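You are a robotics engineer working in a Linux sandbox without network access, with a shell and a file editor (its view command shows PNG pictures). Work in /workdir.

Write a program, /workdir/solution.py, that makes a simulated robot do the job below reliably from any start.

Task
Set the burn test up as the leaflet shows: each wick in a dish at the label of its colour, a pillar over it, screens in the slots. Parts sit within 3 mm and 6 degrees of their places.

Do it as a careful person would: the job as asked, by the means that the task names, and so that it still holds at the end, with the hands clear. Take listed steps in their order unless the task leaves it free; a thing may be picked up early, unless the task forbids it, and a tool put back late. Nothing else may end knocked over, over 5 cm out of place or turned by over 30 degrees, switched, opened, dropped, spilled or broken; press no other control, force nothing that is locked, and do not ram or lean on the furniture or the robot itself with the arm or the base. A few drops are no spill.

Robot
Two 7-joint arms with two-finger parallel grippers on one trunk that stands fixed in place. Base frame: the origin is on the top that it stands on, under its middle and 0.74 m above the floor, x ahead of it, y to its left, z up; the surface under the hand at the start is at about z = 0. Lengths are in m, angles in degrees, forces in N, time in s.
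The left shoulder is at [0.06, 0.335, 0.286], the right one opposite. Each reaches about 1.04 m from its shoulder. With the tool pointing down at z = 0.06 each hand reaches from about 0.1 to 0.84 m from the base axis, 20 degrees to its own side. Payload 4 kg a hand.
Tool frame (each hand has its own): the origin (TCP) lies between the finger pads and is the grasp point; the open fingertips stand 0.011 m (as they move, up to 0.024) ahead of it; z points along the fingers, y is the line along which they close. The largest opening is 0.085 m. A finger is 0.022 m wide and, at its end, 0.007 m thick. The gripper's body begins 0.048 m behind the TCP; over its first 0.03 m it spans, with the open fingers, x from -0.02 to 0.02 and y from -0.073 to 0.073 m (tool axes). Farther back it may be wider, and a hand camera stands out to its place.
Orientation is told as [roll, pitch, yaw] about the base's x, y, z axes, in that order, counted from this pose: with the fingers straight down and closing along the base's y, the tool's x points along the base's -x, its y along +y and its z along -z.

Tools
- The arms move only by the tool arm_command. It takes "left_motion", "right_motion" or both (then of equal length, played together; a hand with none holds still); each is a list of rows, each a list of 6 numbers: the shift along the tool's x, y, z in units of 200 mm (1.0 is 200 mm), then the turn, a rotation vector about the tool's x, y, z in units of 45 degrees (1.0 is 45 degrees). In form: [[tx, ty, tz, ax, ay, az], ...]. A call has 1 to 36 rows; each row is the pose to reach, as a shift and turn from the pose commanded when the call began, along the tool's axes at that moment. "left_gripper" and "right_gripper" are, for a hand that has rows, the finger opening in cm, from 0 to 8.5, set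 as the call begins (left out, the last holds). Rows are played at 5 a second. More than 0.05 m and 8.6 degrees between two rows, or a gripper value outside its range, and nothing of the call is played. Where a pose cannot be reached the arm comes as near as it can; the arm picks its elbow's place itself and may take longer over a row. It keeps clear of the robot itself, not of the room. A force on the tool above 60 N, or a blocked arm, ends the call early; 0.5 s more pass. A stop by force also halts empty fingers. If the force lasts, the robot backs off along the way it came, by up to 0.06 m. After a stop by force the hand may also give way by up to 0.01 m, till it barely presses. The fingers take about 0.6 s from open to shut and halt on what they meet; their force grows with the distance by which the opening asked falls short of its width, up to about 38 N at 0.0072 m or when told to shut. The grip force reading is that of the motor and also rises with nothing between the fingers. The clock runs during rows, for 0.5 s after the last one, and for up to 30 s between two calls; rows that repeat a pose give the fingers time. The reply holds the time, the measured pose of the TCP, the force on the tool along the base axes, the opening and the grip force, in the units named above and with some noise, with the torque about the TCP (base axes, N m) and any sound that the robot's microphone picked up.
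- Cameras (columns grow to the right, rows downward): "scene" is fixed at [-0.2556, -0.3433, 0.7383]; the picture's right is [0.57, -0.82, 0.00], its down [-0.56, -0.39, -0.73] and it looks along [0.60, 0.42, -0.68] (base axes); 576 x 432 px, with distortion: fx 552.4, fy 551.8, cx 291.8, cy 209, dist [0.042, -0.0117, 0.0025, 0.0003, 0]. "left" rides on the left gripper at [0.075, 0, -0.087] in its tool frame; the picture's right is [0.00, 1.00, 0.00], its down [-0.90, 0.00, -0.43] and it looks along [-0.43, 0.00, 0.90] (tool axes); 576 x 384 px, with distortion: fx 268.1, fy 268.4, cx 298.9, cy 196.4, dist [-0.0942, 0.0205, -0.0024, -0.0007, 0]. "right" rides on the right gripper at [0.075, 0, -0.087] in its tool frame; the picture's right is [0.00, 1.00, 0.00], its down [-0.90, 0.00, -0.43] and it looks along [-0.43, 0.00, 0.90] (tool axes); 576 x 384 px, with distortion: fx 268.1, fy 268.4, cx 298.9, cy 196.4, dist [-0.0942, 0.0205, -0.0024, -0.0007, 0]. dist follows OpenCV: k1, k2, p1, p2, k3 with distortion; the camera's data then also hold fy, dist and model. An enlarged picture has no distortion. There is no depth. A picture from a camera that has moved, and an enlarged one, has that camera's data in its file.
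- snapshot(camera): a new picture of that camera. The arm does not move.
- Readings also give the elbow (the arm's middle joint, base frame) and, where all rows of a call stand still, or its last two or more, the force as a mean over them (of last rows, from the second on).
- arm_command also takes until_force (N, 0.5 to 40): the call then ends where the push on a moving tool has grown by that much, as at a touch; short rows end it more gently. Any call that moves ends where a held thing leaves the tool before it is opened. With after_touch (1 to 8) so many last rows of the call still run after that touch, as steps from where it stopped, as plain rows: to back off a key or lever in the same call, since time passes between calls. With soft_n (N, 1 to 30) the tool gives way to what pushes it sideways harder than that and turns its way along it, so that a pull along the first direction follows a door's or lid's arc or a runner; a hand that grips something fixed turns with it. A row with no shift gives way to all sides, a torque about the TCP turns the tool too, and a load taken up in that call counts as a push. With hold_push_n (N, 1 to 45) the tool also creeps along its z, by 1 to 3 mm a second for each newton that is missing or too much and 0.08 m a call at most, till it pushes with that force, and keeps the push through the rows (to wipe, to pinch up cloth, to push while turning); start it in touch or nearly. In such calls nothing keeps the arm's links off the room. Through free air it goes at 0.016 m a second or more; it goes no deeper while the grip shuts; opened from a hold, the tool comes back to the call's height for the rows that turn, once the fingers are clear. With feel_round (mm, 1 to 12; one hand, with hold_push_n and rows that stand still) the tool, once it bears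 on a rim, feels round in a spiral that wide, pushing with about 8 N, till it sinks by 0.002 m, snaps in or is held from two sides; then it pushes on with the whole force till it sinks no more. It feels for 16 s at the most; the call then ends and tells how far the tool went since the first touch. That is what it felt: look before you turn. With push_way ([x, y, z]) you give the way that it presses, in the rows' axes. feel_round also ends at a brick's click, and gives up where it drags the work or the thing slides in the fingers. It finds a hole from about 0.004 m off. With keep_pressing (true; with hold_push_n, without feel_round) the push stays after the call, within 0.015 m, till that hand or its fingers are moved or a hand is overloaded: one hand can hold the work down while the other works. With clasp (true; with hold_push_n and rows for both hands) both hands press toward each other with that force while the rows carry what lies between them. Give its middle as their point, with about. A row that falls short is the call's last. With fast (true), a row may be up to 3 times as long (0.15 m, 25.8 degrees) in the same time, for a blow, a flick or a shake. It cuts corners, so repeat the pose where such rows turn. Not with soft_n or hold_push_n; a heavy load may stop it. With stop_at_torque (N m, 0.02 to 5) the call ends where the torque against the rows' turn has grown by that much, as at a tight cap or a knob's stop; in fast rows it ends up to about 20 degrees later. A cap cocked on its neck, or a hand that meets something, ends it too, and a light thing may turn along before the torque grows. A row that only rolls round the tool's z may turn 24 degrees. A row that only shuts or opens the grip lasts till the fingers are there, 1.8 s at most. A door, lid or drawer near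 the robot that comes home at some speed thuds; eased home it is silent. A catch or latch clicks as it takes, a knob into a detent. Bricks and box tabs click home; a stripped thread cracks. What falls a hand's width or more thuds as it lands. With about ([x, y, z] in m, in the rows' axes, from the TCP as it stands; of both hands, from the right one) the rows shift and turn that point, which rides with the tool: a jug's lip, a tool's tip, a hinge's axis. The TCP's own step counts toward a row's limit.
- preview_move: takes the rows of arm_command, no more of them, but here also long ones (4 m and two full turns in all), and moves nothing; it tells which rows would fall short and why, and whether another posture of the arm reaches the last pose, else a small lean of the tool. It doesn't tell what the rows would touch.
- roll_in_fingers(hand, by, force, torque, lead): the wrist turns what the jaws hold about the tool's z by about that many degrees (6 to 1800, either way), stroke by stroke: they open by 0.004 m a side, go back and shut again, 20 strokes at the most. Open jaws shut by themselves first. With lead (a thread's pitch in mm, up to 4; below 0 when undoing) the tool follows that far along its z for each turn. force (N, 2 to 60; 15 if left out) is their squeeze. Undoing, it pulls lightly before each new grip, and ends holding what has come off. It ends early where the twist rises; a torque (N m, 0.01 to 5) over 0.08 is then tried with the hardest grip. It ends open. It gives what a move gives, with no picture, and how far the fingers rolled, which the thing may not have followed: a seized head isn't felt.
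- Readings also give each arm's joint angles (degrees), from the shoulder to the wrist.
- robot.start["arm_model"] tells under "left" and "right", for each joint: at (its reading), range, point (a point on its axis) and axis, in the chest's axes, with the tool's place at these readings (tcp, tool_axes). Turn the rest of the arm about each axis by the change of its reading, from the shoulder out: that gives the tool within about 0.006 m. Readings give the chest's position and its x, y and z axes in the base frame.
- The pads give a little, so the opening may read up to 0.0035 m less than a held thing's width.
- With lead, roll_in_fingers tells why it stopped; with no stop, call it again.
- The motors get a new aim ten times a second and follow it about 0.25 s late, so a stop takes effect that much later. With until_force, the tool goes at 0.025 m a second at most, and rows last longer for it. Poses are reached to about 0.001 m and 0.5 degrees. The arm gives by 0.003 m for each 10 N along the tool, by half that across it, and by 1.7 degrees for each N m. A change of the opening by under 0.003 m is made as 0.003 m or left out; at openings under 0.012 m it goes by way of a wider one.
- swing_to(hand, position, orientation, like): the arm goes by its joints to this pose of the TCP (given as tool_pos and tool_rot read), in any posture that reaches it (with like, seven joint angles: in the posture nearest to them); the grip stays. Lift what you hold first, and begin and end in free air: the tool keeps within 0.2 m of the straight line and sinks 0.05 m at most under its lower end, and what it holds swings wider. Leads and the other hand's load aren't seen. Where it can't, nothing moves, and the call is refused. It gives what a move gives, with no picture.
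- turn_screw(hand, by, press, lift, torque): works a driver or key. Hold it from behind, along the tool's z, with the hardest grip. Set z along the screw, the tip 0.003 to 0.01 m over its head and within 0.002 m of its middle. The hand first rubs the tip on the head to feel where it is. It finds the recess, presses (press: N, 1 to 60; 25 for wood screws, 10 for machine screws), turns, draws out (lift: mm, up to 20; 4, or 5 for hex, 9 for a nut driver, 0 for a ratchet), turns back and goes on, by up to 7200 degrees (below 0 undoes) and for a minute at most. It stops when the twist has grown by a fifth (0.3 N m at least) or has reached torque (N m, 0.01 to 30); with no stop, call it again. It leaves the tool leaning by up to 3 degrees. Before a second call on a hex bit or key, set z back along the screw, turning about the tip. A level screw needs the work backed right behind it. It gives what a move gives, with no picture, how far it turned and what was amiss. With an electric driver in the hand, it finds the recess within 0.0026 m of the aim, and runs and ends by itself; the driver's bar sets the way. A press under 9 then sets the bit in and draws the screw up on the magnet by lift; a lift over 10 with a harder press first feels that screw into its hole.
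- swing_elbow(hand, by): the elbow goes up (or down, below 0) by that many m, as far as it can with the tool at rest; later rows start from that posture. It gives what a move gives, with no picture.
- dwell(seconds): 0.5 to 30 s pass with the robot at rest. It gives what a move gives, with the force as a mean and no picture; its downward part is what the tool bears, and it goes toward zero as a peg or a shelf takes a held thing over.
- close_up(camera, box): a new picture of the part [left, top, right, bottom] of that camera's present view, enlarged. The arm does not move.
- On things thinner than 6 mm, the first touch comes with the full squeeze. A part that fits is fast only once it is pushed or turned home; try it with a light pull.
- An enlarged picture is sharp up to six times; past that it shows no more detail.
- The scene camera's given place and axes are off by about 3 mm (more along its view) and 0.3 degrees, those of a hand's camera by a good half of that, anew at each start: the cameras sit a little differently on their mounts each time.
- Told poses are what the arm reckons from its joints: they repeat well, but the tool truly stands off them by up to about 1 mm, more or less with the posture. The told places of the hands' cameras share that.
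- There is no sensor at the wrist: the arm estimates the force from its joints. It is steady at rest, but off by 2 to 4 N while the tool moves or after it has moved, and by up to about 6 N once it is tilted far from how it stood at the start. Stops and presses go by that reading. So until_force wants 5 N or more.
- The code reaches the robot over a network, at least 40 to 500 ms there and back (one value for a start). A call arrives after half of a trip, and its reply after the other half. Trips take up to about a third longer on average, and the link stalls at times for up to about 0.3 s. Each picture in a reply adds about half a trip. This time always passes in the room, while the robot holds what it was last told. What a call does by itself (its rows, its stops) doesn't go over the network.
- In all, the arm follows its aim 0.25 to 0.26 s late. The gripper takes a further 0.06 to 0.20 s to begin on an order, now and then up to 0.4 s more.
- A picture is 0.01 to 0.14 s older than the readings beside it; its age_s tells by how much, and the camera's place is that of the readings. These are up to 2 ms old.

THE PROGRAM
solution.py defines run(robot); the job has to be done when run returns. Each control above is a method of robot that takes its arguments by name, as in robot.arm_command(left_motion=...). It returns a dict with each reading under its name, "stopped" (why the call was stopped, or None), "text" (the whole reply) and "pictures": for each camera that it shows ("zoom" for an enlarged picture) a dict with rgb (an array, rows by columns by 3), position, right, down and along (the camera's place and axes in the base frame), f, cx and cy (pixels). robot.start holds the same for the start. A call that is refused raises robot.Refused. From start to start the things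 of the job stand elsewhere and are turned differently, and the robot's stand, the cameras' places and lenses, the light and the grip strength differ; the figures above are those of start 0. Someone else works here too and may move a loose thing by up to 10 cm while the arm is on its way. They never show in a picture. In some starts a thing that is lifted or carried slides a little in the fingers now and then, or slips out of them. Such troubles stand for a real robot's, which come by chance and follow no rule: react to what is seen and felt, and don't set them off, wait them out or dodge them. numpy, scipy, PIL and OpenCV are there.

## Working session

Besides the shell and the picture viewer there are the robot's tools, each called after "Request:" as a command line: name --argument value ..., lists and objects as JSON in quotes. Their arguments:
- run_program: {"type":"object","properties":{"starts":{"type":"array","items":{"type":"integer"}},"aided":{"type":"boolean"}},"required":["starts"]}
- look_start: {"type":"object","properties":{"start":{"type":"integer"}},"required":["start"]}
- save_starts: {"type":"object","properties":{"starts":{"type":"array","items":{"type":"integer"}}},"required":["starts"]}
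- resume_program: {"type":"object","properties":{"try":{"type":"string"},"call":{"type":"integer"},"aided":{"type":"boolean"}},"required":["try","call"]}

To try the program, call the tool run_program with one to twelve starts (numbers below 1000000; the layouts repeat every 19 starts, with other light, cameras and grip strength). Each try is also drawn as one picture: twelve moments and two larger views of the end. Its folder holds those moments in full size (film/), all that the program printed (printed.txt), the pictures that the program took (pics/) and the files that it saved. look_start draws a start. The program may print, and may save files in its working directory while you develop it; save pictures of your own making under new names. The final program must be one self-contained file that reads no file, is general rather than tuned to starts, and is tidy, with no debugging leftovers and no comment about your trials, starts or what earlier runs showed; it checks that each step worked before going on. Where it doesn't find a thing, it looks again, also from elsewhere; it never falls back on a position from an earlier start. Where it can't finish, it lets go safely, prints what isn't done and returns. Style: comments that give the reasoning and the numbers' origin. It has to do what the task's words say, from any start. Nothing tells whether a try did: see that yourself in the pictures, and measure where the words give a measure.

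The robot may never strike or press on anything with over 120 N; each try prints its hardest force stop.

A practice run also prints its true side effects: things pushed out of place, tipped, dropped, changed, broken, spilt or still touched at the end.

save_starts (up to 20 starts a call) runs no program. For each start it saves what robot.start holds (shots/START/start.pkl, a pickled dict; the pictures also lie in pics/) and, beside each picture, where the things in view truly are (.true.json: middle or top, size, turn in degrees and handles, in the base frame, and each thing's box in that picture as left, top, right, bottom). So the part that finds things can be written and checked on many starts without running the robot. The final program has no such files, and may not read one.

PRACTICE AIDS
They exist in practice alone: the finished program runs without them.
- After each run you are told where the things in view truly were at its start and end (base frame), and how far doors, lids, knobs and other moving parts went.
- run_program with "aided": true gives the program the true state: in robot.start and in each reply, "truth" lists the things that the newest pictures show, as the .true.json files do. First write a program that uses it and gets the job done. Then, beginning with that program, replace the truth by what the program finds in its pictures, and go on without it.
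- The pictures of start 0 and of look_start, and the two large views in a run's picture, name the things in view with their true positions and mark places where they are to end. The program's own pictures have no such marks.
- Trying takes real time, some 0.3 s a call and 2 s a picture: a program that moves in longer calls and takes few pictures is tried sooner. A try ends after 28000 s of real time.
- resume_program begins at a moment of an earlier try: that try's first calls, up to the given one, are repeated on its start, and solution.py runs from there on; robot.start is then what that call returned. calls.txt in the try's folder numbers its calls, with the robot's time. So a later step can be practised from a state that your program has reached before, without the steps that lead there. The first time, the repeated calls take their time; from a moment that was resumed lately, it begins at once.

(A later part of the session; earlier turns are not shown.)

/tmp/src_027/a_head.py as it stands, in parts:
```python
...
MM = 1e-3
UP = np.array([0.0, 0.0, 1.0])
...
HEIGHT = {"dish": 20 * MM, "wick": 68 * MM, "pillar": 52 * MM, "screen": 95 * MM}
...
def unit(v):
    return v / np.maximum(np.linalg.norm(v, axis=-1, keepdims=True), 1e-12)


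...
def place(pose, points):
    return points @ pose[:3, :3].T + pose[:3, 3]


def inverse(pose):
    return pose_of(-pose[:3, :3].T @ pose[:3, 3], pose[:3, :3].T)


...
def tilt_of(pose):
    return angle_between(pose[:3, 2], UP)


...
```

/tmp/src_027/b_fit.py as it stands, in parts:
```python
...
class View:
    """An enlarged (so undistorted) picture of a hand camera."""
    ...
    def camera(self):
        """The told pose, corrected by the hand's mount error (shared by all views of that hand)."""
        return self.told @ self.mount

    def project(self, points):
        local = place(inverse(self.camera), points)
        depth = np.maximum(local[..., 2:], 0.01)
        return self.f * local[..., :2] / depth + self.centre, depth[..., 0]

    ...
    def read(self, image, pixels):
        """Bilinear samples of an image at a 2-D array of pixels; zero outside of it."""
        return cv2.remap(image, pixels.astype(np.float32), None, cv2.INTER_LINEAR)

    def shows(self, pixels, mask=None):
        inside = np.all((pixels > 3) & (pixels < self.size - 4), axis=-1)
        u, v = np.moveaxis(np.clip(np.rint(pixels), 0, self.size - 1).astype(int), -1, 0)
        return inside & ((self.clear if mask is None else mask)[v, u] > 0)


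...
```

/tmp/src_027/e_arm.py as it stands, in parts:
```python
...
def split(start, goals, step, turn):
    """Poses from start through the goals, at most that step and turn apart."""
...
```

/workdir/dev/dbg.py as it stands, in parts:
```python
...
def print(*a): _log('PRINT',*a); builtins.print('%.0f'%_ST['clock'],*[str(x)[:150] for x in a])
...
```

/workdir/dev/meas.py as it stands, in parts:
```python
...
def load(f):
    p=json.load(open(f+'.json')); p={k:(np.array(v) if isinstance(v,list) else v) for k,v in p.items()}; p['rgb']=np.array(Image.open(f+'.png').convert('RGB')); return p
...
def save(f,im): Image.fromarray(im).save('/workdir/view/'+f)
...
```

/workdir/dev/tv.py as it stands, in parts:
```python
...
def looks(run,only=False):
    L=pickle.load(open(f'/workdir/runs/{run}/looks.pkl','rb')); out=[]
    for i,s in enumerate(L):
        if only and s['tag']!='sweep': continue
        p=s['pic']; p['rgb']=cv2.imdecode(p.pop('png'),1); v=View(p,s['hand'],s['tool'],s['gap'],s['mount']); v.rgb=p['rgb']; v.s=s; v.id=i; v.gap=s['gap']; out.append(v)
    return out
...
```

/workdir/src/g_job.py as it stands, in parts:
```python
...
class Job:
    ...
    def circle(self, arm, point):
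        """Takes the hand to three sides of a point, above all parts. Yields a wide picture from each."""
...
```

View /workdir/view/a.png

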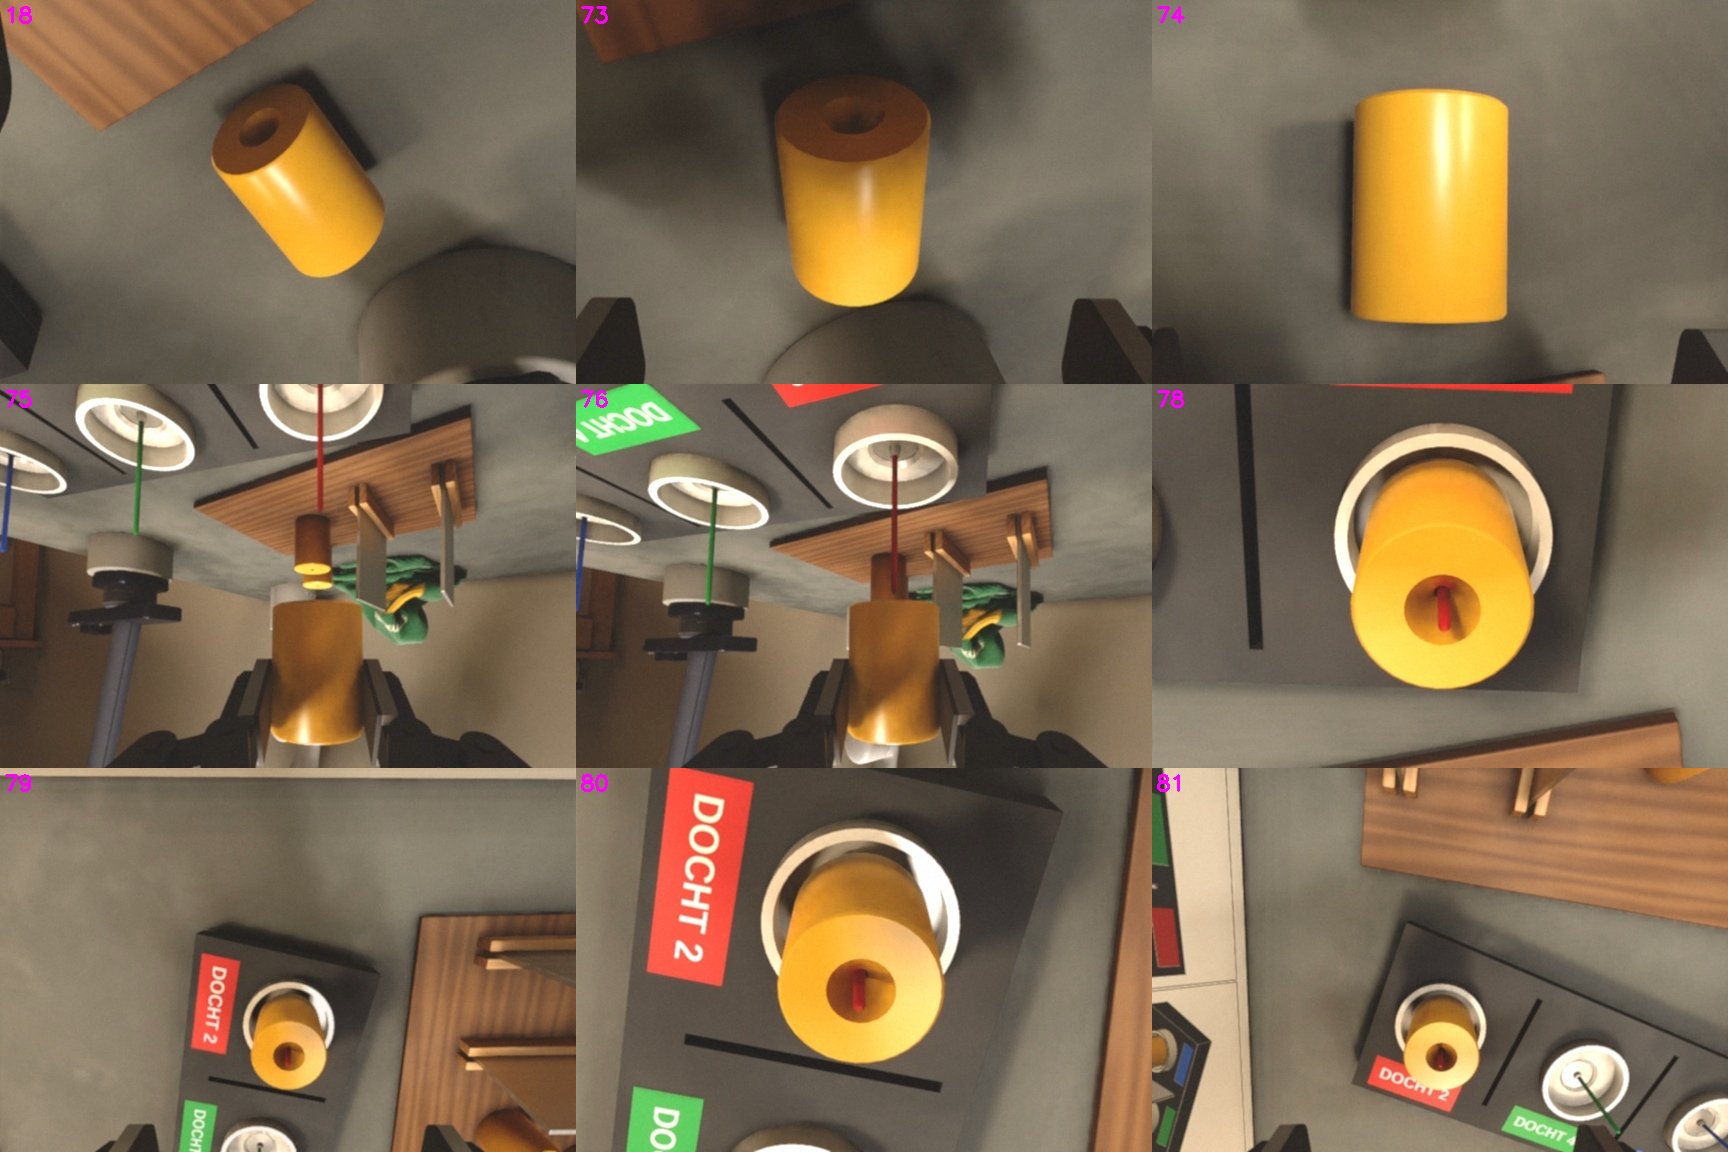

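```bash
cd /workdir; cat dev/dbg.py; sed -n 1,140p src/b_fit.py; ls runs/*/looks.pkl | wc -l; du -sh runs
```

```text
# ======================= development logging (not part of the solution) =======================
import pickle, time, traceback, builtins
np.set_printoptions(suppress=True, linewidth=200, precision=1)
_LOG=[]; _SHOTS=[]; _ST={'clock':0,'truth':None,'job':None,'tag':''}
def _log(*a): _LOG.append('%6.1f '%_ST['clock']+' '.join(str(x) for x in a))
def _flush():
    open('log.txt','w').write('\n'.join(_LOG)+'\n'); pickle.dump(_SHOTS,open('looks.pkl','wb'))
def _mm(v): return (np.asarray(v)*1000).round(1)
class _Robot:
    def __init__(s,r): s.r=r; s.start=r.start; s.Refused=r.Refused; s.n=0
    def __getattr__(s,k):
        f=getattr(s.r,k)
        def g(**kw):
            s.n+=1
            try: rep=f(**kw)
            except s.r.Refused as e: _log('REFUSED',k,e); raise
            _ST['clock']=rep.get('clock',_ST['clock']); _ST['rep']=rep
            if 'truth' in rep and rep.get('pictures'): _ST['truth']=rep['truth']
            if k=='close_up': _ST['pic']=rep['pictures']['zoom']
            if rep.get('stopped') and 'as much as was asked' not in rep['stopped']: _log('  STOPPED',rep['stopped'][:200])
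            t=rep.get('text','')
            for w in ('thud','sound','click','crack'):
                if w in t and k!='close_up': i=t.index(w); _log('  TEXT',t[max(0,i-60):i+80].replace('\n',' ')); break
            return rep
        return g
def _true(part):
    key={'dish':'drip dish','wick':part.colour+' test wick','pillar':'pillar','screen':'draught'}[part.kind]
    c=[t for t in _ST['truth'] or [] if key in t['name']]
    if not c: return ''
    t=min(c,key=lambda t:gap_between(np.array(t['centre']),part.middle))
    return 'err %s tilt %.1f/%s'%(_mm(part.middle-t['centre']),tilt_of(part.pose),t['tilt'])+(' yaw %.1f/%s'%(np.degrees(np.arctan2(part.pose[1,0],part.pose[0,0])),t['yaw']) if part.kind=='screen' else '')
def _wrap(cls,name,after=None,before=None):
    f=getattr(cls,name)
    def g(self,*a,**k):
        if before: before(self,*a,**k)
        r=f(self,*a,**k)
        if after: after(r,self,*a,**k)
        return r
    setattr(cls,name,g)
def _fol(r,arm,goals,**k):
    goals=list(goals)
    rep=_ST['rep']; e=_mm(arm.tool[:3,3]-goals[-1][:3,3])
    if _ST['tag']!='sweep': _log('   mv#%d'%arm.robot.n,arm.hand[0],_mm(arm.tool[:3,3]),'e',e,'%.1fdeg'%turn_between(arm.tool,goals[-1]),'F',np.array(rep[arm.hand+'_contact_force']),'gap %.1f'%(arm.gap*1000),'q',arm.joints.round().astype(int),'TOUCH' if r and 'asked' in r else r or '')
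_wrap(Arm,'follow',_fol)
_wrap(Arm,'swing',lambda r,arm,pose,like:_log('   swing#%d'%arm.robot.n,arm.hand[0],_mm(pose[:3,3]),'dq %.0f'%np.abs(arm.joints-like).max()))
def _look(v,arm,*a):
    p=dict(_ST['pic']); p['png']=cv2.imencode('.jpg',p.pop('rgb'),[cv2.IMWRITE_JPEG_QUALITY,96])[1]; v.id=len(_SHOTS)
    _SHOTS.append(dict(pic=p,hand=arm.hand,tool=v.tool,gap=arm.gap,mount=arm.mount.copy(),truth=_ST['truth'],tag=_ST['tag'],fits=[]))
_wrap(Arm,'look',_look)
_refit=refit
def refit(part,views,spread,*a,**k):
    r=_refit(part,views,spread,*a,**k)
    if _ST['tag'] not in('sweep','find') and not _ST.get('quiet'):
        _log('  fit v%d'%views[0].id,part.name,'%.2f'%r[1],'moved',_mm(r[0].middle-part.middle),'%.1fdeg'%turn_between(r[0].pose,part.pose),_true(r[0]))
        for v in views: _SHOTS[v.id]['fits'].append((part.kind,part.colour,part.pose.copy(),r[0].pose.copy(),spread,a))
    return r
_in_fingers=in_fingers
def in_fingers(part,view):
    _ST['quiet']=1; r=_in_fingers(part,view); _ST['quiet']=0
    _log('  fit v%d'%view.id,part.name,'%.2f'%r[1],'moved',_mm(r[0].middle-part.middle),'%.1fdeg'%turn_between(r[0].pose,part.pose),_true(r[0]),'HELD')
    _SHOTS[view.id]['fits'].append((part.kind,part.colour,part.pose.copy(),r[0].pose.copy(),None,None)); return r
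_find_parts=find_parts
def find_parts(*a):
    _ST['tag']='find'; r=_find_parts(*a); _ST['tag']=''; return r
_find_strays=find_strays
def find_strays(*a):
    _ST['tag']='find'; r=_find_strays(*a); _ST['tag']=''; _log('  strays',a[0],[(_mm(p.middle).round().tolist(),round(tilt_of(p.pose))) for p in r]); return r
_fit=fit
def fit(outline,pose,views,*a,**k):
    r=_fit(outline,pose,views,*a,**k)
    if _ST['job'] and outline is _ST['job'].outline:
        _log('  slab v%d %.2f n%d'%(views[0].id,score_of(r[1]),len(r[1].points)),_mm(r[0][:3,3]-pose[:3,3]),'%.2fdeg'%turn_between(r[0],pose))
        for v in views: _SHOTS[v.id]['slab']=r[0]
    elif _ST['tag']=='check':
        g=_ST['seats'].pop(0); p=Part(g.kind,r[0],g.colour); q=Part(g.kind,pose,g.colour)
        _log('  fit v%d'%views[0].id,p.name,'%.2f'%score_of(r[1]),'moved',_mm(p.middle-q.middle),'%.1fdeg'%turn_between(p.pose,pose),_true(p),'CHECK n%d'%len(views))
        for v in views: _SHOTS[v.id]['fits'].append((p.kind,p.colour,pose.copy(),r[0].copy(),a[0],a[1:]))
    return r
def _tag(t): return lambda *a,**k:_ST.update(tag=t)
_wrap(Job,'sweep',_tag(''),_tag('sweep'))
def _surv(r,job):
    _ST['job']=job; _log('SURVEY',[(p.name,_mm(p.middle).round().tolist(),round(tilt_of(p.pose))) for p in job.loose]); _flush()
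    pickle.dump(dict(slabs=job.slabs,mounts={a.hand:a.mount for a in job.arms},loose=[(p.kind,p.pose,p.colour) for p in job.loose]),open('state%d.pkl'%job.surveys,'wb'))
_wrap(Job,'survey',_surv)
_wrap(Job,'gather',lambda r,job,*a:(_ST.update(job=job),_log('GATHER',[(p.name,_mm(p.middle).round().tolist(),round(tilt_of(p.pose))) for p in job.loose])))
def _tr(job,plan,seats,*a): seat=seats.get(plan.goal); _ST['tag']=plan.part.name; _log('PLAN',plan.part.name,plan.arm.hand,'lean',plan.lean,'tilt %.0f cost %.1f'%(tilt_of(plan.source),plan.cost),_mm(plan.part.middle),'->',_mm(plan.goal.middle),'' if seat else 'STATION'); _flush()
_wrap(Job,'transfer',None,_tr)
_wrap(Job,'lower',lambda r,*a,**k:_log('  lower -> %.1f'%(r*1000)))
_wrap(Job,'inspect',lambda *a:_ST.update(tag=''),lambda job,seats,*a:(_log('INSPECT',[s.name for s in seats]),_ST.update(tag='check',seats=[job.on_slab(s) for s in seats])))
def print(*a): _log('PRINT',*a); builtins.print('%.0f'%_ST['clock'],*[str(x)[:150] for x in a])
_run=run
def run(robot):
    if 'left' not in robot.start.get('pictures',{}):
        robot.start['pictures']={h:robot.snapshot(camera=h)['pictures'][h] for h in HANDS}
    try: _run(_Robot(robot))
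    except BaseException: _log(traceback.format_exc()); raise
    finally: _flush()


# ---------------------------------------------------------------------------------------------
# Pictures, and outlines fitted to them
# ---------------------------------------------------------------------------------------------
def camera_of(picture):
    return pose_of(picture["position"], with_axes([picture[key] for key in ("right", "down", "along")]))


class View:
    """An enlarged (so undistorted) picture of a hand camera."""

    def __init__(self, picture, hand, tool, gap, mount):
        self.hand, self.tool, self.mount = hand, tool, mount
        self.f, self.centre = picture["f"], np.array([picture["cx"], picture["cy"]])
        self.told = camera_of(picture)
        # The offset of 15 grey levels keeps the grain of dark areas from growing in the logarithm.
        self.log = cv2.GaussianBlur(np.log(picture["rgb"].astype(np.float32) + 15), (0, 0), 0.8)
        self.size = np.array(self.log.shape[1::-1])
        self.clear = np.ones(self.log.shape[:2], np.uint8)
        for low, high in finger_boxes(gap, gap)[[0, 1, 2, 4, 5, 6]]:
            self.cover(self.clear, place(tool, corners(low - 0.5 * MM, high + 0.5 * MM)))

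    @property
    def camera(self):
        """The told pose, corrected by the hand's mount error (shared by all views of that hand)."""
        return self.told @ self.mount

    def project(self, points):
        local = place(inverse(self.camera), points)
        depth = np.maximum(local[..., 2:], 0.01)
        return self.f * local[..., :2] / depth + self.centre, depth[..., 0]

    def cover(self, mask, points):
        """Blanks the convex hull of these points in a mask."""
        cv2.fillConvexPoly(mask, cv2.convexHull(np.rint(self.project(points)[0]).astype(np.int32)), 0)

    def read(self, image, pixels):
        """Bilinear samples of an image at a 2-D array of pixels; zero outside of it."""
        return cv2.remap(image, pixels.astype(np.float32), None, cv2.INTER_LINEAR)

    def shows(self, pixels, mask=None):
        inside = np.all((pixels > 3) & (pixels < self.size - 4), axis=-1)
        u, v = np.moveaxis(np.clip(np.rint(pixels), 0, self.size - 1).astype(int), -1, 0)
        return inside & ((self.clear if mask is None else mask)[v, u] > 0)


# An outline is an array of samples [point, direction of the edge, hue], made for an eye in the
# thing's frame. With a hue, only a fall of that hue toward the edge's right counts as an edge.
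def line(a, b, count, hue=(0, 0, 0)):
    a, b = np.asarray(a, float), np.asarray(b, float)
    points = a + (np.arange(count)[:, None] + 0.5) / count * (b - a)
    return np.hstack([points, np.tile(np.append(unit(b - a), hue), (count, 1))])


def ring(radius, z, count):
    angle = (np.arange(count) + 0.5) * 2 * np.pi / count
    cos, sin, zero = np.cos(angle), np.sin(angle), np.zeros(count)
    return np.column_stack([radius * cos, radius * sin, zero + z, -sin, cos] + [zero] * 4)


def rectangle(x, y, half, z, pitch, hue=(0, 0, 0)):
    ends = [np.array([x + dx, y + dy, z]) for dx, dy in corners_2d(half)]
    return np.vstack([line(a, b, max(4, int(gap_between(a, b) / pitch)), hue)
                      for a, b in zip(ends, ends[1:] + ends[:1])])


def flanks(radius, low, high, eye, count, hue=(0, 0, 0)):
    """The two straight edges of a cylinder's silhouette."""
    toward = unit(eye * [1, 1, 0])
    cos = min(radius / max(np.hypot(*eye[:2]), 1e-6), 1)
    ahead, side = radius * cos * toward, radius * np.sqrt(1 - cos ** 2) * np.cross(UP, toward)
    return np.vstack([line(ahead + side + low * UP, ahead + side + high * UP, count, hue),
                      line(ahead - side + high * UP, ahead - side + low * UP, count, hue)])


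def facing(samples, eye):
    """Those samples of a ring at which the cylinder's wall faces the eye."""
    return samples[np.sum((eye - samples[:, :3])[:, :2] * samples[:, :2], axis=1) > 0]


def dish_outline(eye):
    """The wall begins over a chamfer of 1.5 mm."""
    radius, top = HALF["dish"], HEIGHT["dish"]
    foot = ring(radius, 1.5 * MM, 40)
    if eye[2] < top:
        return np.vstack([foot if eye[2] < 0 else facing(foot, eye), facing(ring(radius, top, 48), eye),
                          flanks(radius, 3 * MM, top - MM, eye, 6)])
    # The conical seat in the floor shows where the line of sight clears the wall.
    seat = ring(12.5 * MM, 7 * MM, 24)
    sight = eye - seat[:, :3]
    at_rim = seat[:, :2] + sight[:, :2] * (top - seat[:, 2:3]) / sight[:, 2:]
    return np.vstack([ring(radius, top, 48), ring(DISH_BORE, top, 48), facing(foot, eye),
                      seat[np.linalg.norm(at_rim, axis=1) < DISH_BORE - MM]])


def pillar_outline(eye):
    """The foot has a funnel 16 mm wide, the top a chamfer of 1 mm and the 3.8 mm bore."""
    radius, top = HALF["pillar"], HEIGHT["pillar"]
    foot, shoulder = ring(radius, 0, 40), ring(radius, top - MM, 40)
    samples = [flanks(radius, 3 * MM, top - 3 * MM, eye, 16)] if np.hypot(*eye[:2]) > 2 * radius else []
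    samples += [foot, ring(8 * MM, 0, 16)] if eye[2] < 0 else [facing(foot, eye)]
    if eye[2] > top:
        samples += [facing(shoulder, -eye), facing(ring(radius - MM, top, 40), eye), ring(1.9 * MM, top, 12)]
    else:
        samples += [facing(shoulder, eye)]
    return np.vstack(samples)


def wick_outline(eye, colour):
    """The tab, the coloured stem above its 6.5 mm collar, and the stem's two ends."""
    hue, top, collar = STEM_HUES[colour], HEIGHT["wick"], 6.5 * MM
    toward = unit(eye * [1, 1, 0])
    side = 0.5 * STEM_R * np.cross(UP, toward)
    # Of each round end the picture shows the half that sticks out farthest.
    tip = top * UP - STEM_R * toward * (1 if eye[2] > top else -1)
    root = collar * UP + STEM_R * toward
    # Seen edge-on, the tab is just a stroke that any straight edge could stand in for.
    tab = ring(HALF["wick"], 0.8 * MM, 10 + int(26 * abs(unit(eye)[2])))
    return np.vstack([tab, flanks(STEM_R, 9 * MM, top - MM, eye, 24, hue),
                      line(tip + side, tip - side, 5, hue), line(root - side, root + side, 3, hue)])


def screen_outline(eye):
    """The faces mirror their surroundings, but the top edge shines. Of the upright edges those
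    count that belong to a face which is turned to the eye. Seen edge-on, as in the fingers, only
    the three corners in sight tell where it is in its plane, so they get many samples."""
    half, top = np.array([HALF["screen"], SCREEN_HALF_THICK]), HEIGHT["screen"]
    if abs(eye[1]) < 10 * MM < abs(eye[0]) - half[0]:
        x, y = np.sign(eye[0]) * half
        samples = [line((x, -0.6 * y, 0), (x, 0.6 * y, 0), 10, WHITE)]
        samples += [line((end, -0.6 * y, top), (end, 0.6 * y, top), 10) for end in (x, -x)]
        for side in (y, -y):
            samples += [line((x, side, 0), (x, side, top), 16), line((x, side, top), (-x, side, top), 16)]
        return np.vstack(samples)
    samples = [rectangle(0, 0, half, top, 3 * MM, WHITE)]
    for corner in corners_2d(half):
        if np.any(np.sign(corner) * eye[:2] > half):
            samples.append(line([*corner, 20 * MM], [*corner, top - 3 * MM], 10))
    return np.vstack(samples)
63
5.1G	runs
```

```bash
cd /workdir; cat > dev/ends.py <<'E'
exec(open('/workdir/dev/tv.py').read())
import os
out=[]
for d in sorted(glob.glob('/workdir/runs/*/looks.pkl')):
    run=d.split('/')[-2]
    try: L=pickle.load(open(d,'rb'))
    except Exception as e: continue
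    for i,s in enumerate(L):
        fs=[f for f in s.get('fits',[]) if f[0]=='pillar' and f[4] is not None]
        if s['tag']=='sweep' or not fs: continue
        P=fs[-1][3]; p=dict(s['pic']); 
        if 'png' not in p: continue
        p['rgb']=cv2.imdecode(p.pop('png'),1); v=View(p,s['hand'],s['tool'],s['gap'],s['mount'])
        eye=place(inverse(P),v.camera[:3,3]); top=HEIGHT['pillar']; on=eye[2]>top/2; el=abs(unit(eye-top*on*UP)[2])
        if el<0.3: continue
        if tilt_of(P)<20 and i%4 and not run.endswith('74'): continue
        g=np.linspace(-20,20,81)*MM; X,Y=np.meshgrid(g,g); pts=np.stack([X,Y,X*0+top*on],-1)
        px=v.project(place(P,pts))[0]
        if not v.shows(px[15:66,15:66]).all(): continue
        out.append(dict(run=run,i=i,el=el,on=on,tilt=tilt_of(P),log=v.read(v.log,px),rgb=v.read(p['rgb'],px),tag=s['tag'],scale=v.f/np.linalg.norm(eye)*MM))
    del L
pickle.dump(out,open('/tmp/ends.pkl','wb')); print(len(out),sum(o['tilt']>60 for o in out))
E
time python3 dev/ends.py
```

```text
602 88
real	0m13.917s
user	0m11.270s
sys	0m1.187s
```

```bash
cd /workdir; cat > /tmp/a.py <<'E'
exec(open('/workdir/dev/tv.py').read())
D=pickle.load(open('/tmp/ends.pkl','rb'))
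def rings(o,radii,n=24):
    a=(np.arange(n)+.5)*2*np.pi/n; px=np.stack([np.stack([40+2*r*np.cos(a),40+2*r*np.sin(a)],-1) for r in radii]).astype(np.float32)
    return cv2.remap(o['log'],px,None,cv2.INTER_LINEAR).mean(2)
def m0(o): return np.median(np.abs(np.diff(rings(o,[6.5,9.5,12.5]),2,axis=0)))
def m1(o): return np.mean(np.abs(np.diff(rings(o,[6.5,9.5,12.5]),2,axis=0)))
def m2(o): return np.mean(np.abs(np.diff(rings(o,[5.5,10,14.5]),2,axis=0)))
L=[o for o in D if o['tilt']>60 or m0(o)>0.03]
L.sort(key=m0)
ims=[]
for o in L:
    im=cv2.resize(o['rgb'],(120,120))
    for k,t in enumerate(['%.3f'%m0(o),'%.3f'%m1(o),'%.3f'%m2(o)]): cv2.putText(im,t,(0,10+11*k),0,0.35,(0,255,255),1)
    cv2.putText(im,'%s %d e%.2f'%(o['run'][:3]+o['run'][9:],o['i'],o['el']),(0,116),0,0.33,(255,255,255),1); ims.append(im)
print(len(ims))
while len(ims)%12: ims.append(ims[0]*0)
save('a.png',np.vstack([np.hstack(ims[i:i+12]) for i in range(0,len(ims),12)]))
R=[o for o in D if not(o['tilt']>60 or m0(o)>0.03)]
for m in (m0,m1,m2): print(np.percentile([m(o) for o in R],[50,90,99,100]))
E
python3 /tmp/a.py
```

```text
159
[0.0132 0.0223 0.0285 0.0299]
[0.0396 0.0751 0.1079 0.208 ]
[0.0827 0.1225 0.1533 0.6181]
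```

View /workdir/view/a.png

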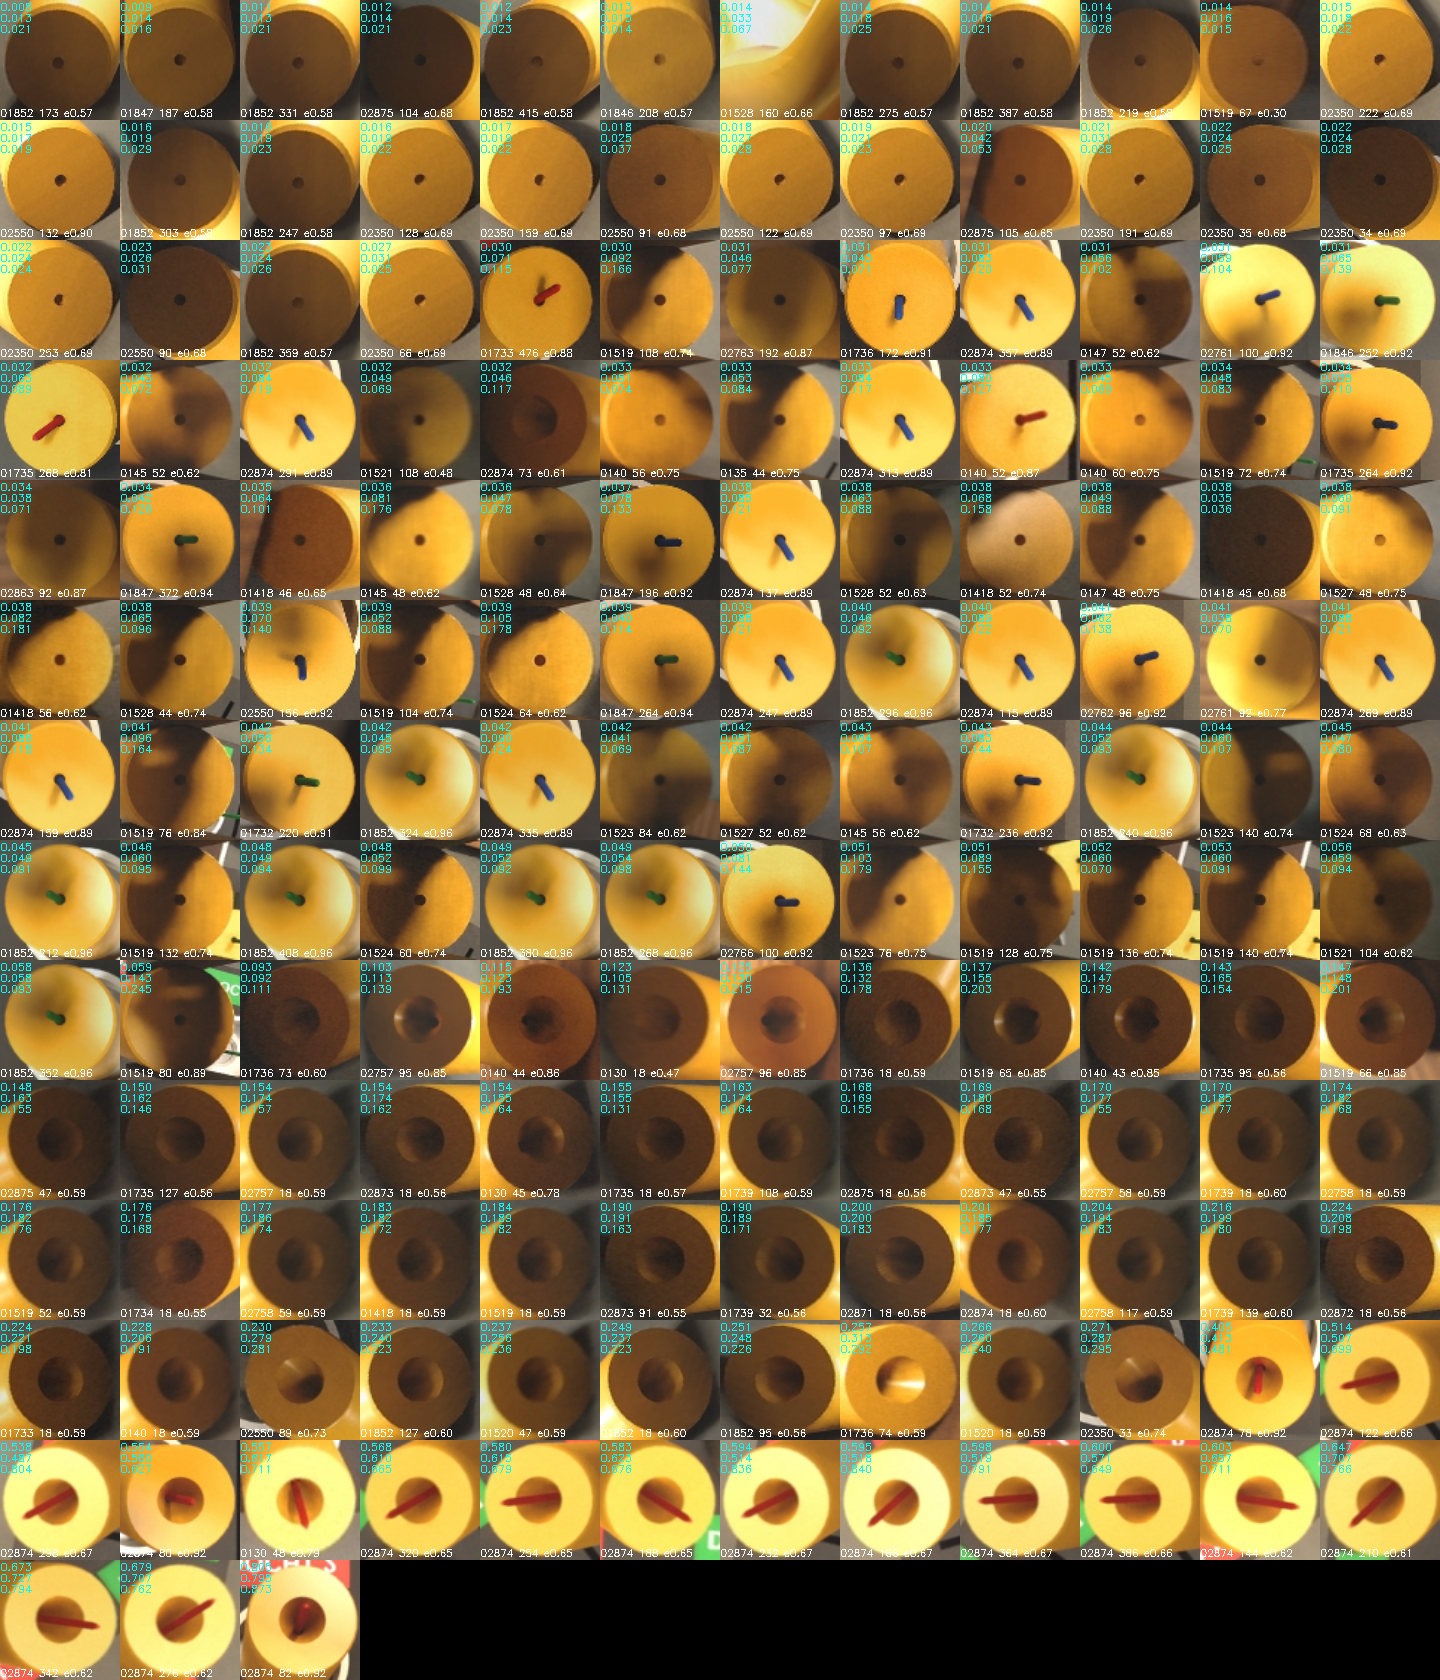

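```bash
cd /workdir; cat > /tmp/a.py <<'E'
exec(open('/workdir/dev/tv.py').read())
D=[o for o in pickle.load(open('/tmp/ends.pkl','rb')) if o['el']>=0.4 and not (o['run']=='015_start28' and o['i']==160)]
def rings(o,radii,n=24,off=(0,0)):
    a=(np.arange(n)+.5)*2*np.pi/n; px=np.stack([np.stack([40+2*(off[0]+r*np.cos(a)),40+2*(off[1]+r*np.sin(a))],-1) for r in radii]).astype(np.float32)
    return cv2.remap(o['log'],px,None,cv2.INTER_LINEAR)
def m0(o): return np.median(np.abs(np.diff(rings(o,[6.5,9.5,12.5]).mean(2),2,axis=0)))
y=np.array([m0(o)>0.07 or (o['run']=='028_start74' and o['i']==73) for o in D])
offs=list(itertools.product((-1,-0.5,0,0.5,1),repeat=2))
def third(o,r,d,q,w=(1/3,1/3,1/3)):
    return max(np.percentile(np.abs(np.diff(rings(o,r+d*np.array([-1.5,-.5,.5,1.5]),32,f)@w,3,axis=0)/2),q) for f in offs)
def dot(o,q,w=(1/3,1/3,1/3)):
    def one(f):
        c,a=rings(o,[0.7,3.3],16,f)@w; return np.percentile(a-c.mean(),q)
    return max(one(f) for f in offs)
def rep(name,f):
    v=np.array([f(o) for o in D]); print('%-28s plain'%name,np.percentile(v[~y],[0,1,5,50,95,99,100]).round(3),' funnel',np.sort(v[y])[[0,1,2,5,y.sum()//2,-6,-3,-2,-1]].round(3)); return v
np.set_printoptions(linewidth=220,suppress=True)
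R=(1,0,0); RG=(.5,.5,0)
for d in (1.5,2):
  for q in (50,70):
    for w in ((1/3,1/3,1/3),RG): rep('third %s %s %s'%(d,q,w[2]>0),lambda o:third(o,8,d,q,w))
for q in (10,30,50): rep('dot %s'%q,lambda o:dot(o,q,RG))
a=rep('t',lambda o:third(o,8,2,60,RG)); b=rep('d',lambda o:dot(o,20,RG)); c=rep('ref',lambda o:third(o,13,2,60,RG))
im=np.full((800,1200,3),255,np.uint8)
for u,v,k in zip(a,b,y): cv2.circle(im,(int(min(u,.3)/.3*1150+20),int(700-np.clip(v,-.1,.7)/.7*680)),4,(255,0,0) if k else (0,0,255),1)
save('a.png',im)
o=[o for o in D if o['run']=='028_start74' and o['i']==73][0]; save('b.png',cv2.resize(np.clip(o['rgb'].astype(int)*2.5,0,255).astype(np.uint8),None,fx=5,fy=5))
E
time python3 /tmp/a.py
```

```text
third 1.5 50 True            plain [0.002 0.004 0.005 0.012 0.024 0.032 0.048]  funnel [0.078 0.083 0.096 0.125 0.196 0.442 0.468 0.503 0.624]
third 1.5 50 False           plain [0.002 0.003 0.004 0.007 0.02  0.028 0.038]  funnel [0.089 0.09  0.117 0.139 0.198 0.311 0.319 0.353 0.452]
third 1.5 70 True            plain [0.005 0.006 0.009 0.019 0.036 0.048 0.082]  funnel [0.107 0.133 0.135 0.176 0.249 0.512 0.539 0.557 0.814]
third 1.5 70 False           plain [0.003 0.004 0.006 0.012 0.03  0.041 0.072]  funnel [0.12  0.131 0.167 0.199 0.278 0.369 0.393 0.53  0.662]
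third 2 50 True              plain [0.003 0.005 0.007 0.016 0.028 0.036 0.053]  funnel [0.09  0.113 0.114 0.131 0.222 0.537 0.576 0.588 0.652]
third 2 50 False             plain [0.002 0.003 0.004 0.009 0.026 0.033 0.046]  funnel [0.113 0.132 0.143 0.16  0.26  0.376 0.405 0.411 0.475]
third 2 70 True              plain [0.008 0.009 0.013 0.026 0.045 0.063 0.19 ]  funnel [0.129 0.154 0.159 0.179 0.287 0.608 0.625 0.633 0.873]
third 2 70 False             plain [0.003 0.005 0.008 0.016 0.042 0.069 0.155]  funnel [0.16  0.171 0.198 0.223 0.34  0.44  0.472 0.586 0.707]
dot 10                       plain [-0.006  0.219  0.29   0.59   0.943  1.177  1.238]  funnel [-0.265 -0.134 -0.107 -0.09  -0.041  0.04   0.049  0.057  0.081]
dot 30                       plain [-0.002  0.268  0.408  0.988  1.236  1.312  1.346]  funnel [-0.123 -0.056 -0.049 -0.009  0.05   0.162  0.192  0.197  0.197]
dot 50                       plain [0.001 0.302 0.479 1.049 1.324 1.397 1.473]  funnel [0.024 0.045 0.047 0.054 0.143 0.275 0.286 0.291 0.291]
t                            plain [0.003 0.004 0.005 0.012 0.032 0.046 0.057]  funnel [0.129 0.152 0.165 0.203 0.306 0.407 0.445 0.483 0.568]
d                            plain [-0.003  0.235  0.329  0.917  1.139  1.214  1.25 ]  funnel [-0.192 -0.084 -0.08  -0.05   0.008  0.117  0.13   0.132  0.135]
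ref                          plain [0.002 0.003 0.004 0.008 0.033 0.043 0.112]  funnel [0.005 0.005 0.006 0.009 0.029 0.065 0.082 0.083 0.102]
real	0m27.711s
user	0m27.381s
sys	0m0.098s
```

View /workdir/view/a.png

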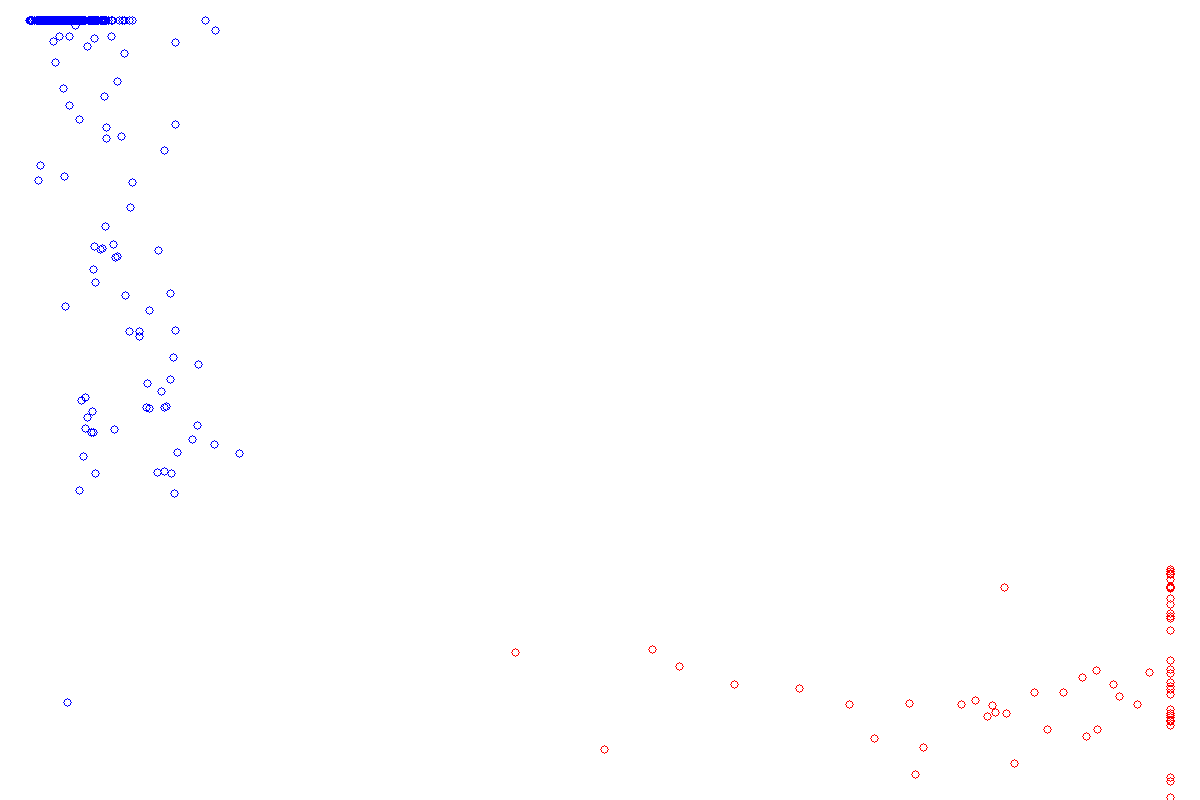

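View /workdir/view/b.png

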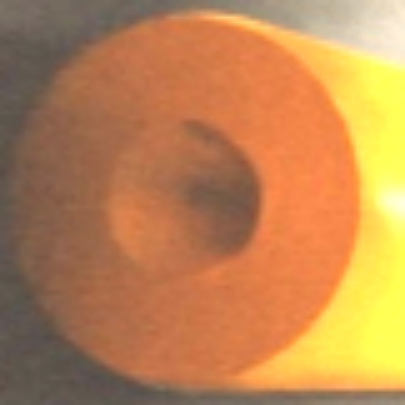

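```bash
cd /workdir; cat > /tmp/a.py <<'E'
exec(open('/workdir/dev/tv.py').read())
D=[o for o in pickle.load(open('/tmp/ends.pkl','rb')) if o['el']>=0.4 and not (o['run']=='015_start28' and o['i']==160)]
def rings(o,radii,n=24,off=(0,0)):
    a=(np.arange(n)+.5)*2*np.pi/n; px=np.stack([np.stack([40+2*(off[0]+r*np.cos(a)),40+2*(off[1]+r*np.sin(a))],-1) for r in radii]).astype(np.float32)
    return cv2.remap(o['log'],px,None,cv2.INTER_LINEAR)
def m0(o): return np.median(np.abs(np.diff(rings(o,[6.5,9.5,12.5]).mean(2),2,axis=0)))
y=np.array([m0(o)>0.07 or (o['run']=='028_start74' and o['i']==73) for o in D])
def rep(name,f):
    v=np.array([f(o) for o in D]); print('%-28s plain'%name,np.percentile(v[~y],[50,95,99,100]).round(3),' funnel',np.sort(v[y])[[0,1,2,5,y.sum()//2]].round(3),'ratio %.1f'%(v[y].min()/v[~y].max())); return v
np.set_printoptions(linewidth=220,suppress=True)
for offs in ([(0,0)],list(itertools.product((-1,0,1),repeat=2))):
  for radii in ((5,7,9,11),(4.25,6.75,9.25,11.75),(3.5,6.5,9.5,12.5),(7,9,11),(6.5,9,11.5)):
    for nm,g in (('R',lambda x:np.abs(x[...,0])),('RG',lambda x:np.abs(x[...,:2]).max(-1)),('max',lambda x:np.abs(x).max(-1))):
        rep('%d %s %s'%(len(offs),radii,nm),lambda o:max(np.median(g(np.diff(rings(o,radii,32,f),len(radii)-1,axis=0))) for f in offs))
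E
time python3 /tmp/a.py
```

```text
1 (5, 7, 9, 11) R            plain [0.011 0.036 0.052 0.071]  funnel [0.088 0.101 0.113 0.245 0.472] ratio 1.2
1 (5, 7, 9, 11) RG           plain [0.022 0.048 0.07  0.094]  funnel [0.115 0.128 0.184 0.326 0.545] ratio 1.2
1 (5, 7, 9, 11) max          plain [0.046 0.085 0.109 0.147]  funnel [0.152 0.153 0.248 0.326 0.545] ratio 1.0
1 (4.25, 6.75, 9.25, 11.75) R plain [0.012 0.051 0.068 0.1  ]  funnel [0.128 0.135 0.193 0.279 0.542] ratio 1.3
1 (4.25, 6.75, 9.25, 11.75) RG plain [0.028 0.064 0.082 0.105]  funnel [0.135 0.159 0.199 0.343 0.66 ] ratio 1.3
1 (4.25, 6.75, 9.25, 11.75) max plain [0.063 0.108 0.127 0.145]  funnel [0.163 0.192 0.199 0.343 0.661] ratio 1.1
1 (3.5, 6.5, 9.5, 12.5) R    plain [0.015 0.069 0.09  0.138]  funnel [0.171 0.189 0.218 0.261 0.609] ratio 1.2
1 (3.5, 6.5, 9.5, 12.5) RG   plain [0.043 0.084 0.111 0.146]  funnel [0.18  0.269 0.282 0.38  0.722] ratio 1.2
1 (3.5, 6.5, 9.5, 12.5) max  plain [0.091 0.157 0.181 0.199]  funnel [0.181 0.269 0.282 0.38  0.727] ratio 0.9
1 (7, 9, 11) R               plain [0.006 0.022 0.038 0.057]  funnel [0.032 0.08  0.082 0.092 0.209] ratio 0.6
1 (7, 9, 11) RG              plain [0.011 0.031 0.045 0.057]  funnel [0.039 0.089 0.107 0.151 0.246] ratio 0.7
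1 (7, 9, 11) max             plain [0.024 0.052 0.063 0.077]  funnel [0.075 0.104 0.107 0.16  0.25 ] ratio 1.0
1 (6.5, 9, 11.5) R           plain [0.006 0.029 0.05  0.071]  funnel [0.077 0.102 0.111 0.143 0.238] ratio 1.1
1 (6.5, 9, 11.5) RG          plain [0.012 0.04  0.059 0.071]  funnel [0.088 0.121 0.138 0.162 0.272] ratio 1.2
1 (6.5, 9, 11.5) max         plain [0.027 0.063 0.083 0.086]  funnel [0.104 0.138 0.141 0.172 0.277] ratio 1.2
9 (5, 7, 9, 11) R            plain [0.015 0.047 0.068 0.083]  funnel [0.192 0.203 0.26  0.296 0.48 ] ratio 2.3
9 (5, 7, 9, 11) RG           plain [0.028 0.061 0.089 0.106]  funnel [0.215 0.26  0.322 0.362 0.581] ratio 2.0
9 (5, 7, 9, 11) max          plain [0.063 0.106 0.127 0.162]  funnel [0.238 0.26  0.322 0.362 0.581] ratio 1.5
9 (4.25, 6.75, 9.25, 11.75) R plain [0.017 0.066 0.086 0.118]  funnel [0.214 0.279 0.283 0.315 0.581] ratio 1.8
9 (4.25, 6.75, 9.25, 11.75) RG plain [0.038 0.081 0.102 0.132]  funnel [0.299 0.314 0.343 0.395 0.669] ratio 2.3
9 (4.25, 6.75, 9.25, 11.75) max plain [0.083 0.14  0.166 0.215]  funnel [0.299 0.314 0.343 0.395 0.669] ratio 1.4
9 (3.5, 6.5, 9.5, 12.5) R    plain [0.041 0.121 0.154 0.219]  funnel [0.292 0.294 0.316 0.359 0.63 ] ratio 1.3
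9 (3.5, 6.5, 9.5, 12.5) RG   plain [0.085 0.144 0.193 0.261]  funnel [0.329 0.364 0.392 0.471 0.732] ratio 1.3
9 (3.5, 6.5, 9.5, 12.5) max  plain [0.142 0.234 0.287 0.518]  funnel [0.329 0.364 0.392 0.471 0.732] ratio 0.6
9 (7, 9, 11) R               plain [0.007 0.031 0.045 0.057]  funnel [0.092 0.1   0.112 0.164 0.227] ratio 1.6
9 (7, 9, 11) RG              plain [0.013 0.037 0.056 0.066]  funnel [0.107 0.116 0.144 0.195 0.254] ratio 1.6
9 (7, 9, 11) max             plain [0.031 0.061 0.077 0.108]  funnel [0.107 0.116 0.15  0.195 0.254] ratio 1.0
9 (6.5, 9, 11.5) R           plain [0.007 0.038 0.059 0.08 ]  funnel [0.13  0.136 0.143 0.184 0.267] ratio 1.6
9 (6.5, 9, 11.5) RG          plain [0.016 0.047 0.071 0.089]  funnel [0.13  0.148 0.148 0.214 0.288] ratio 1.5
9 (6.5, 9, 11.5) max         plain [0.037 0.077 0.1   0.116]  funnel [0.14  0.148 0.159 0.214 0.288] ratio 1.2
real	0m8.671s
user	0m8.703s
sys	0m0.100s
```

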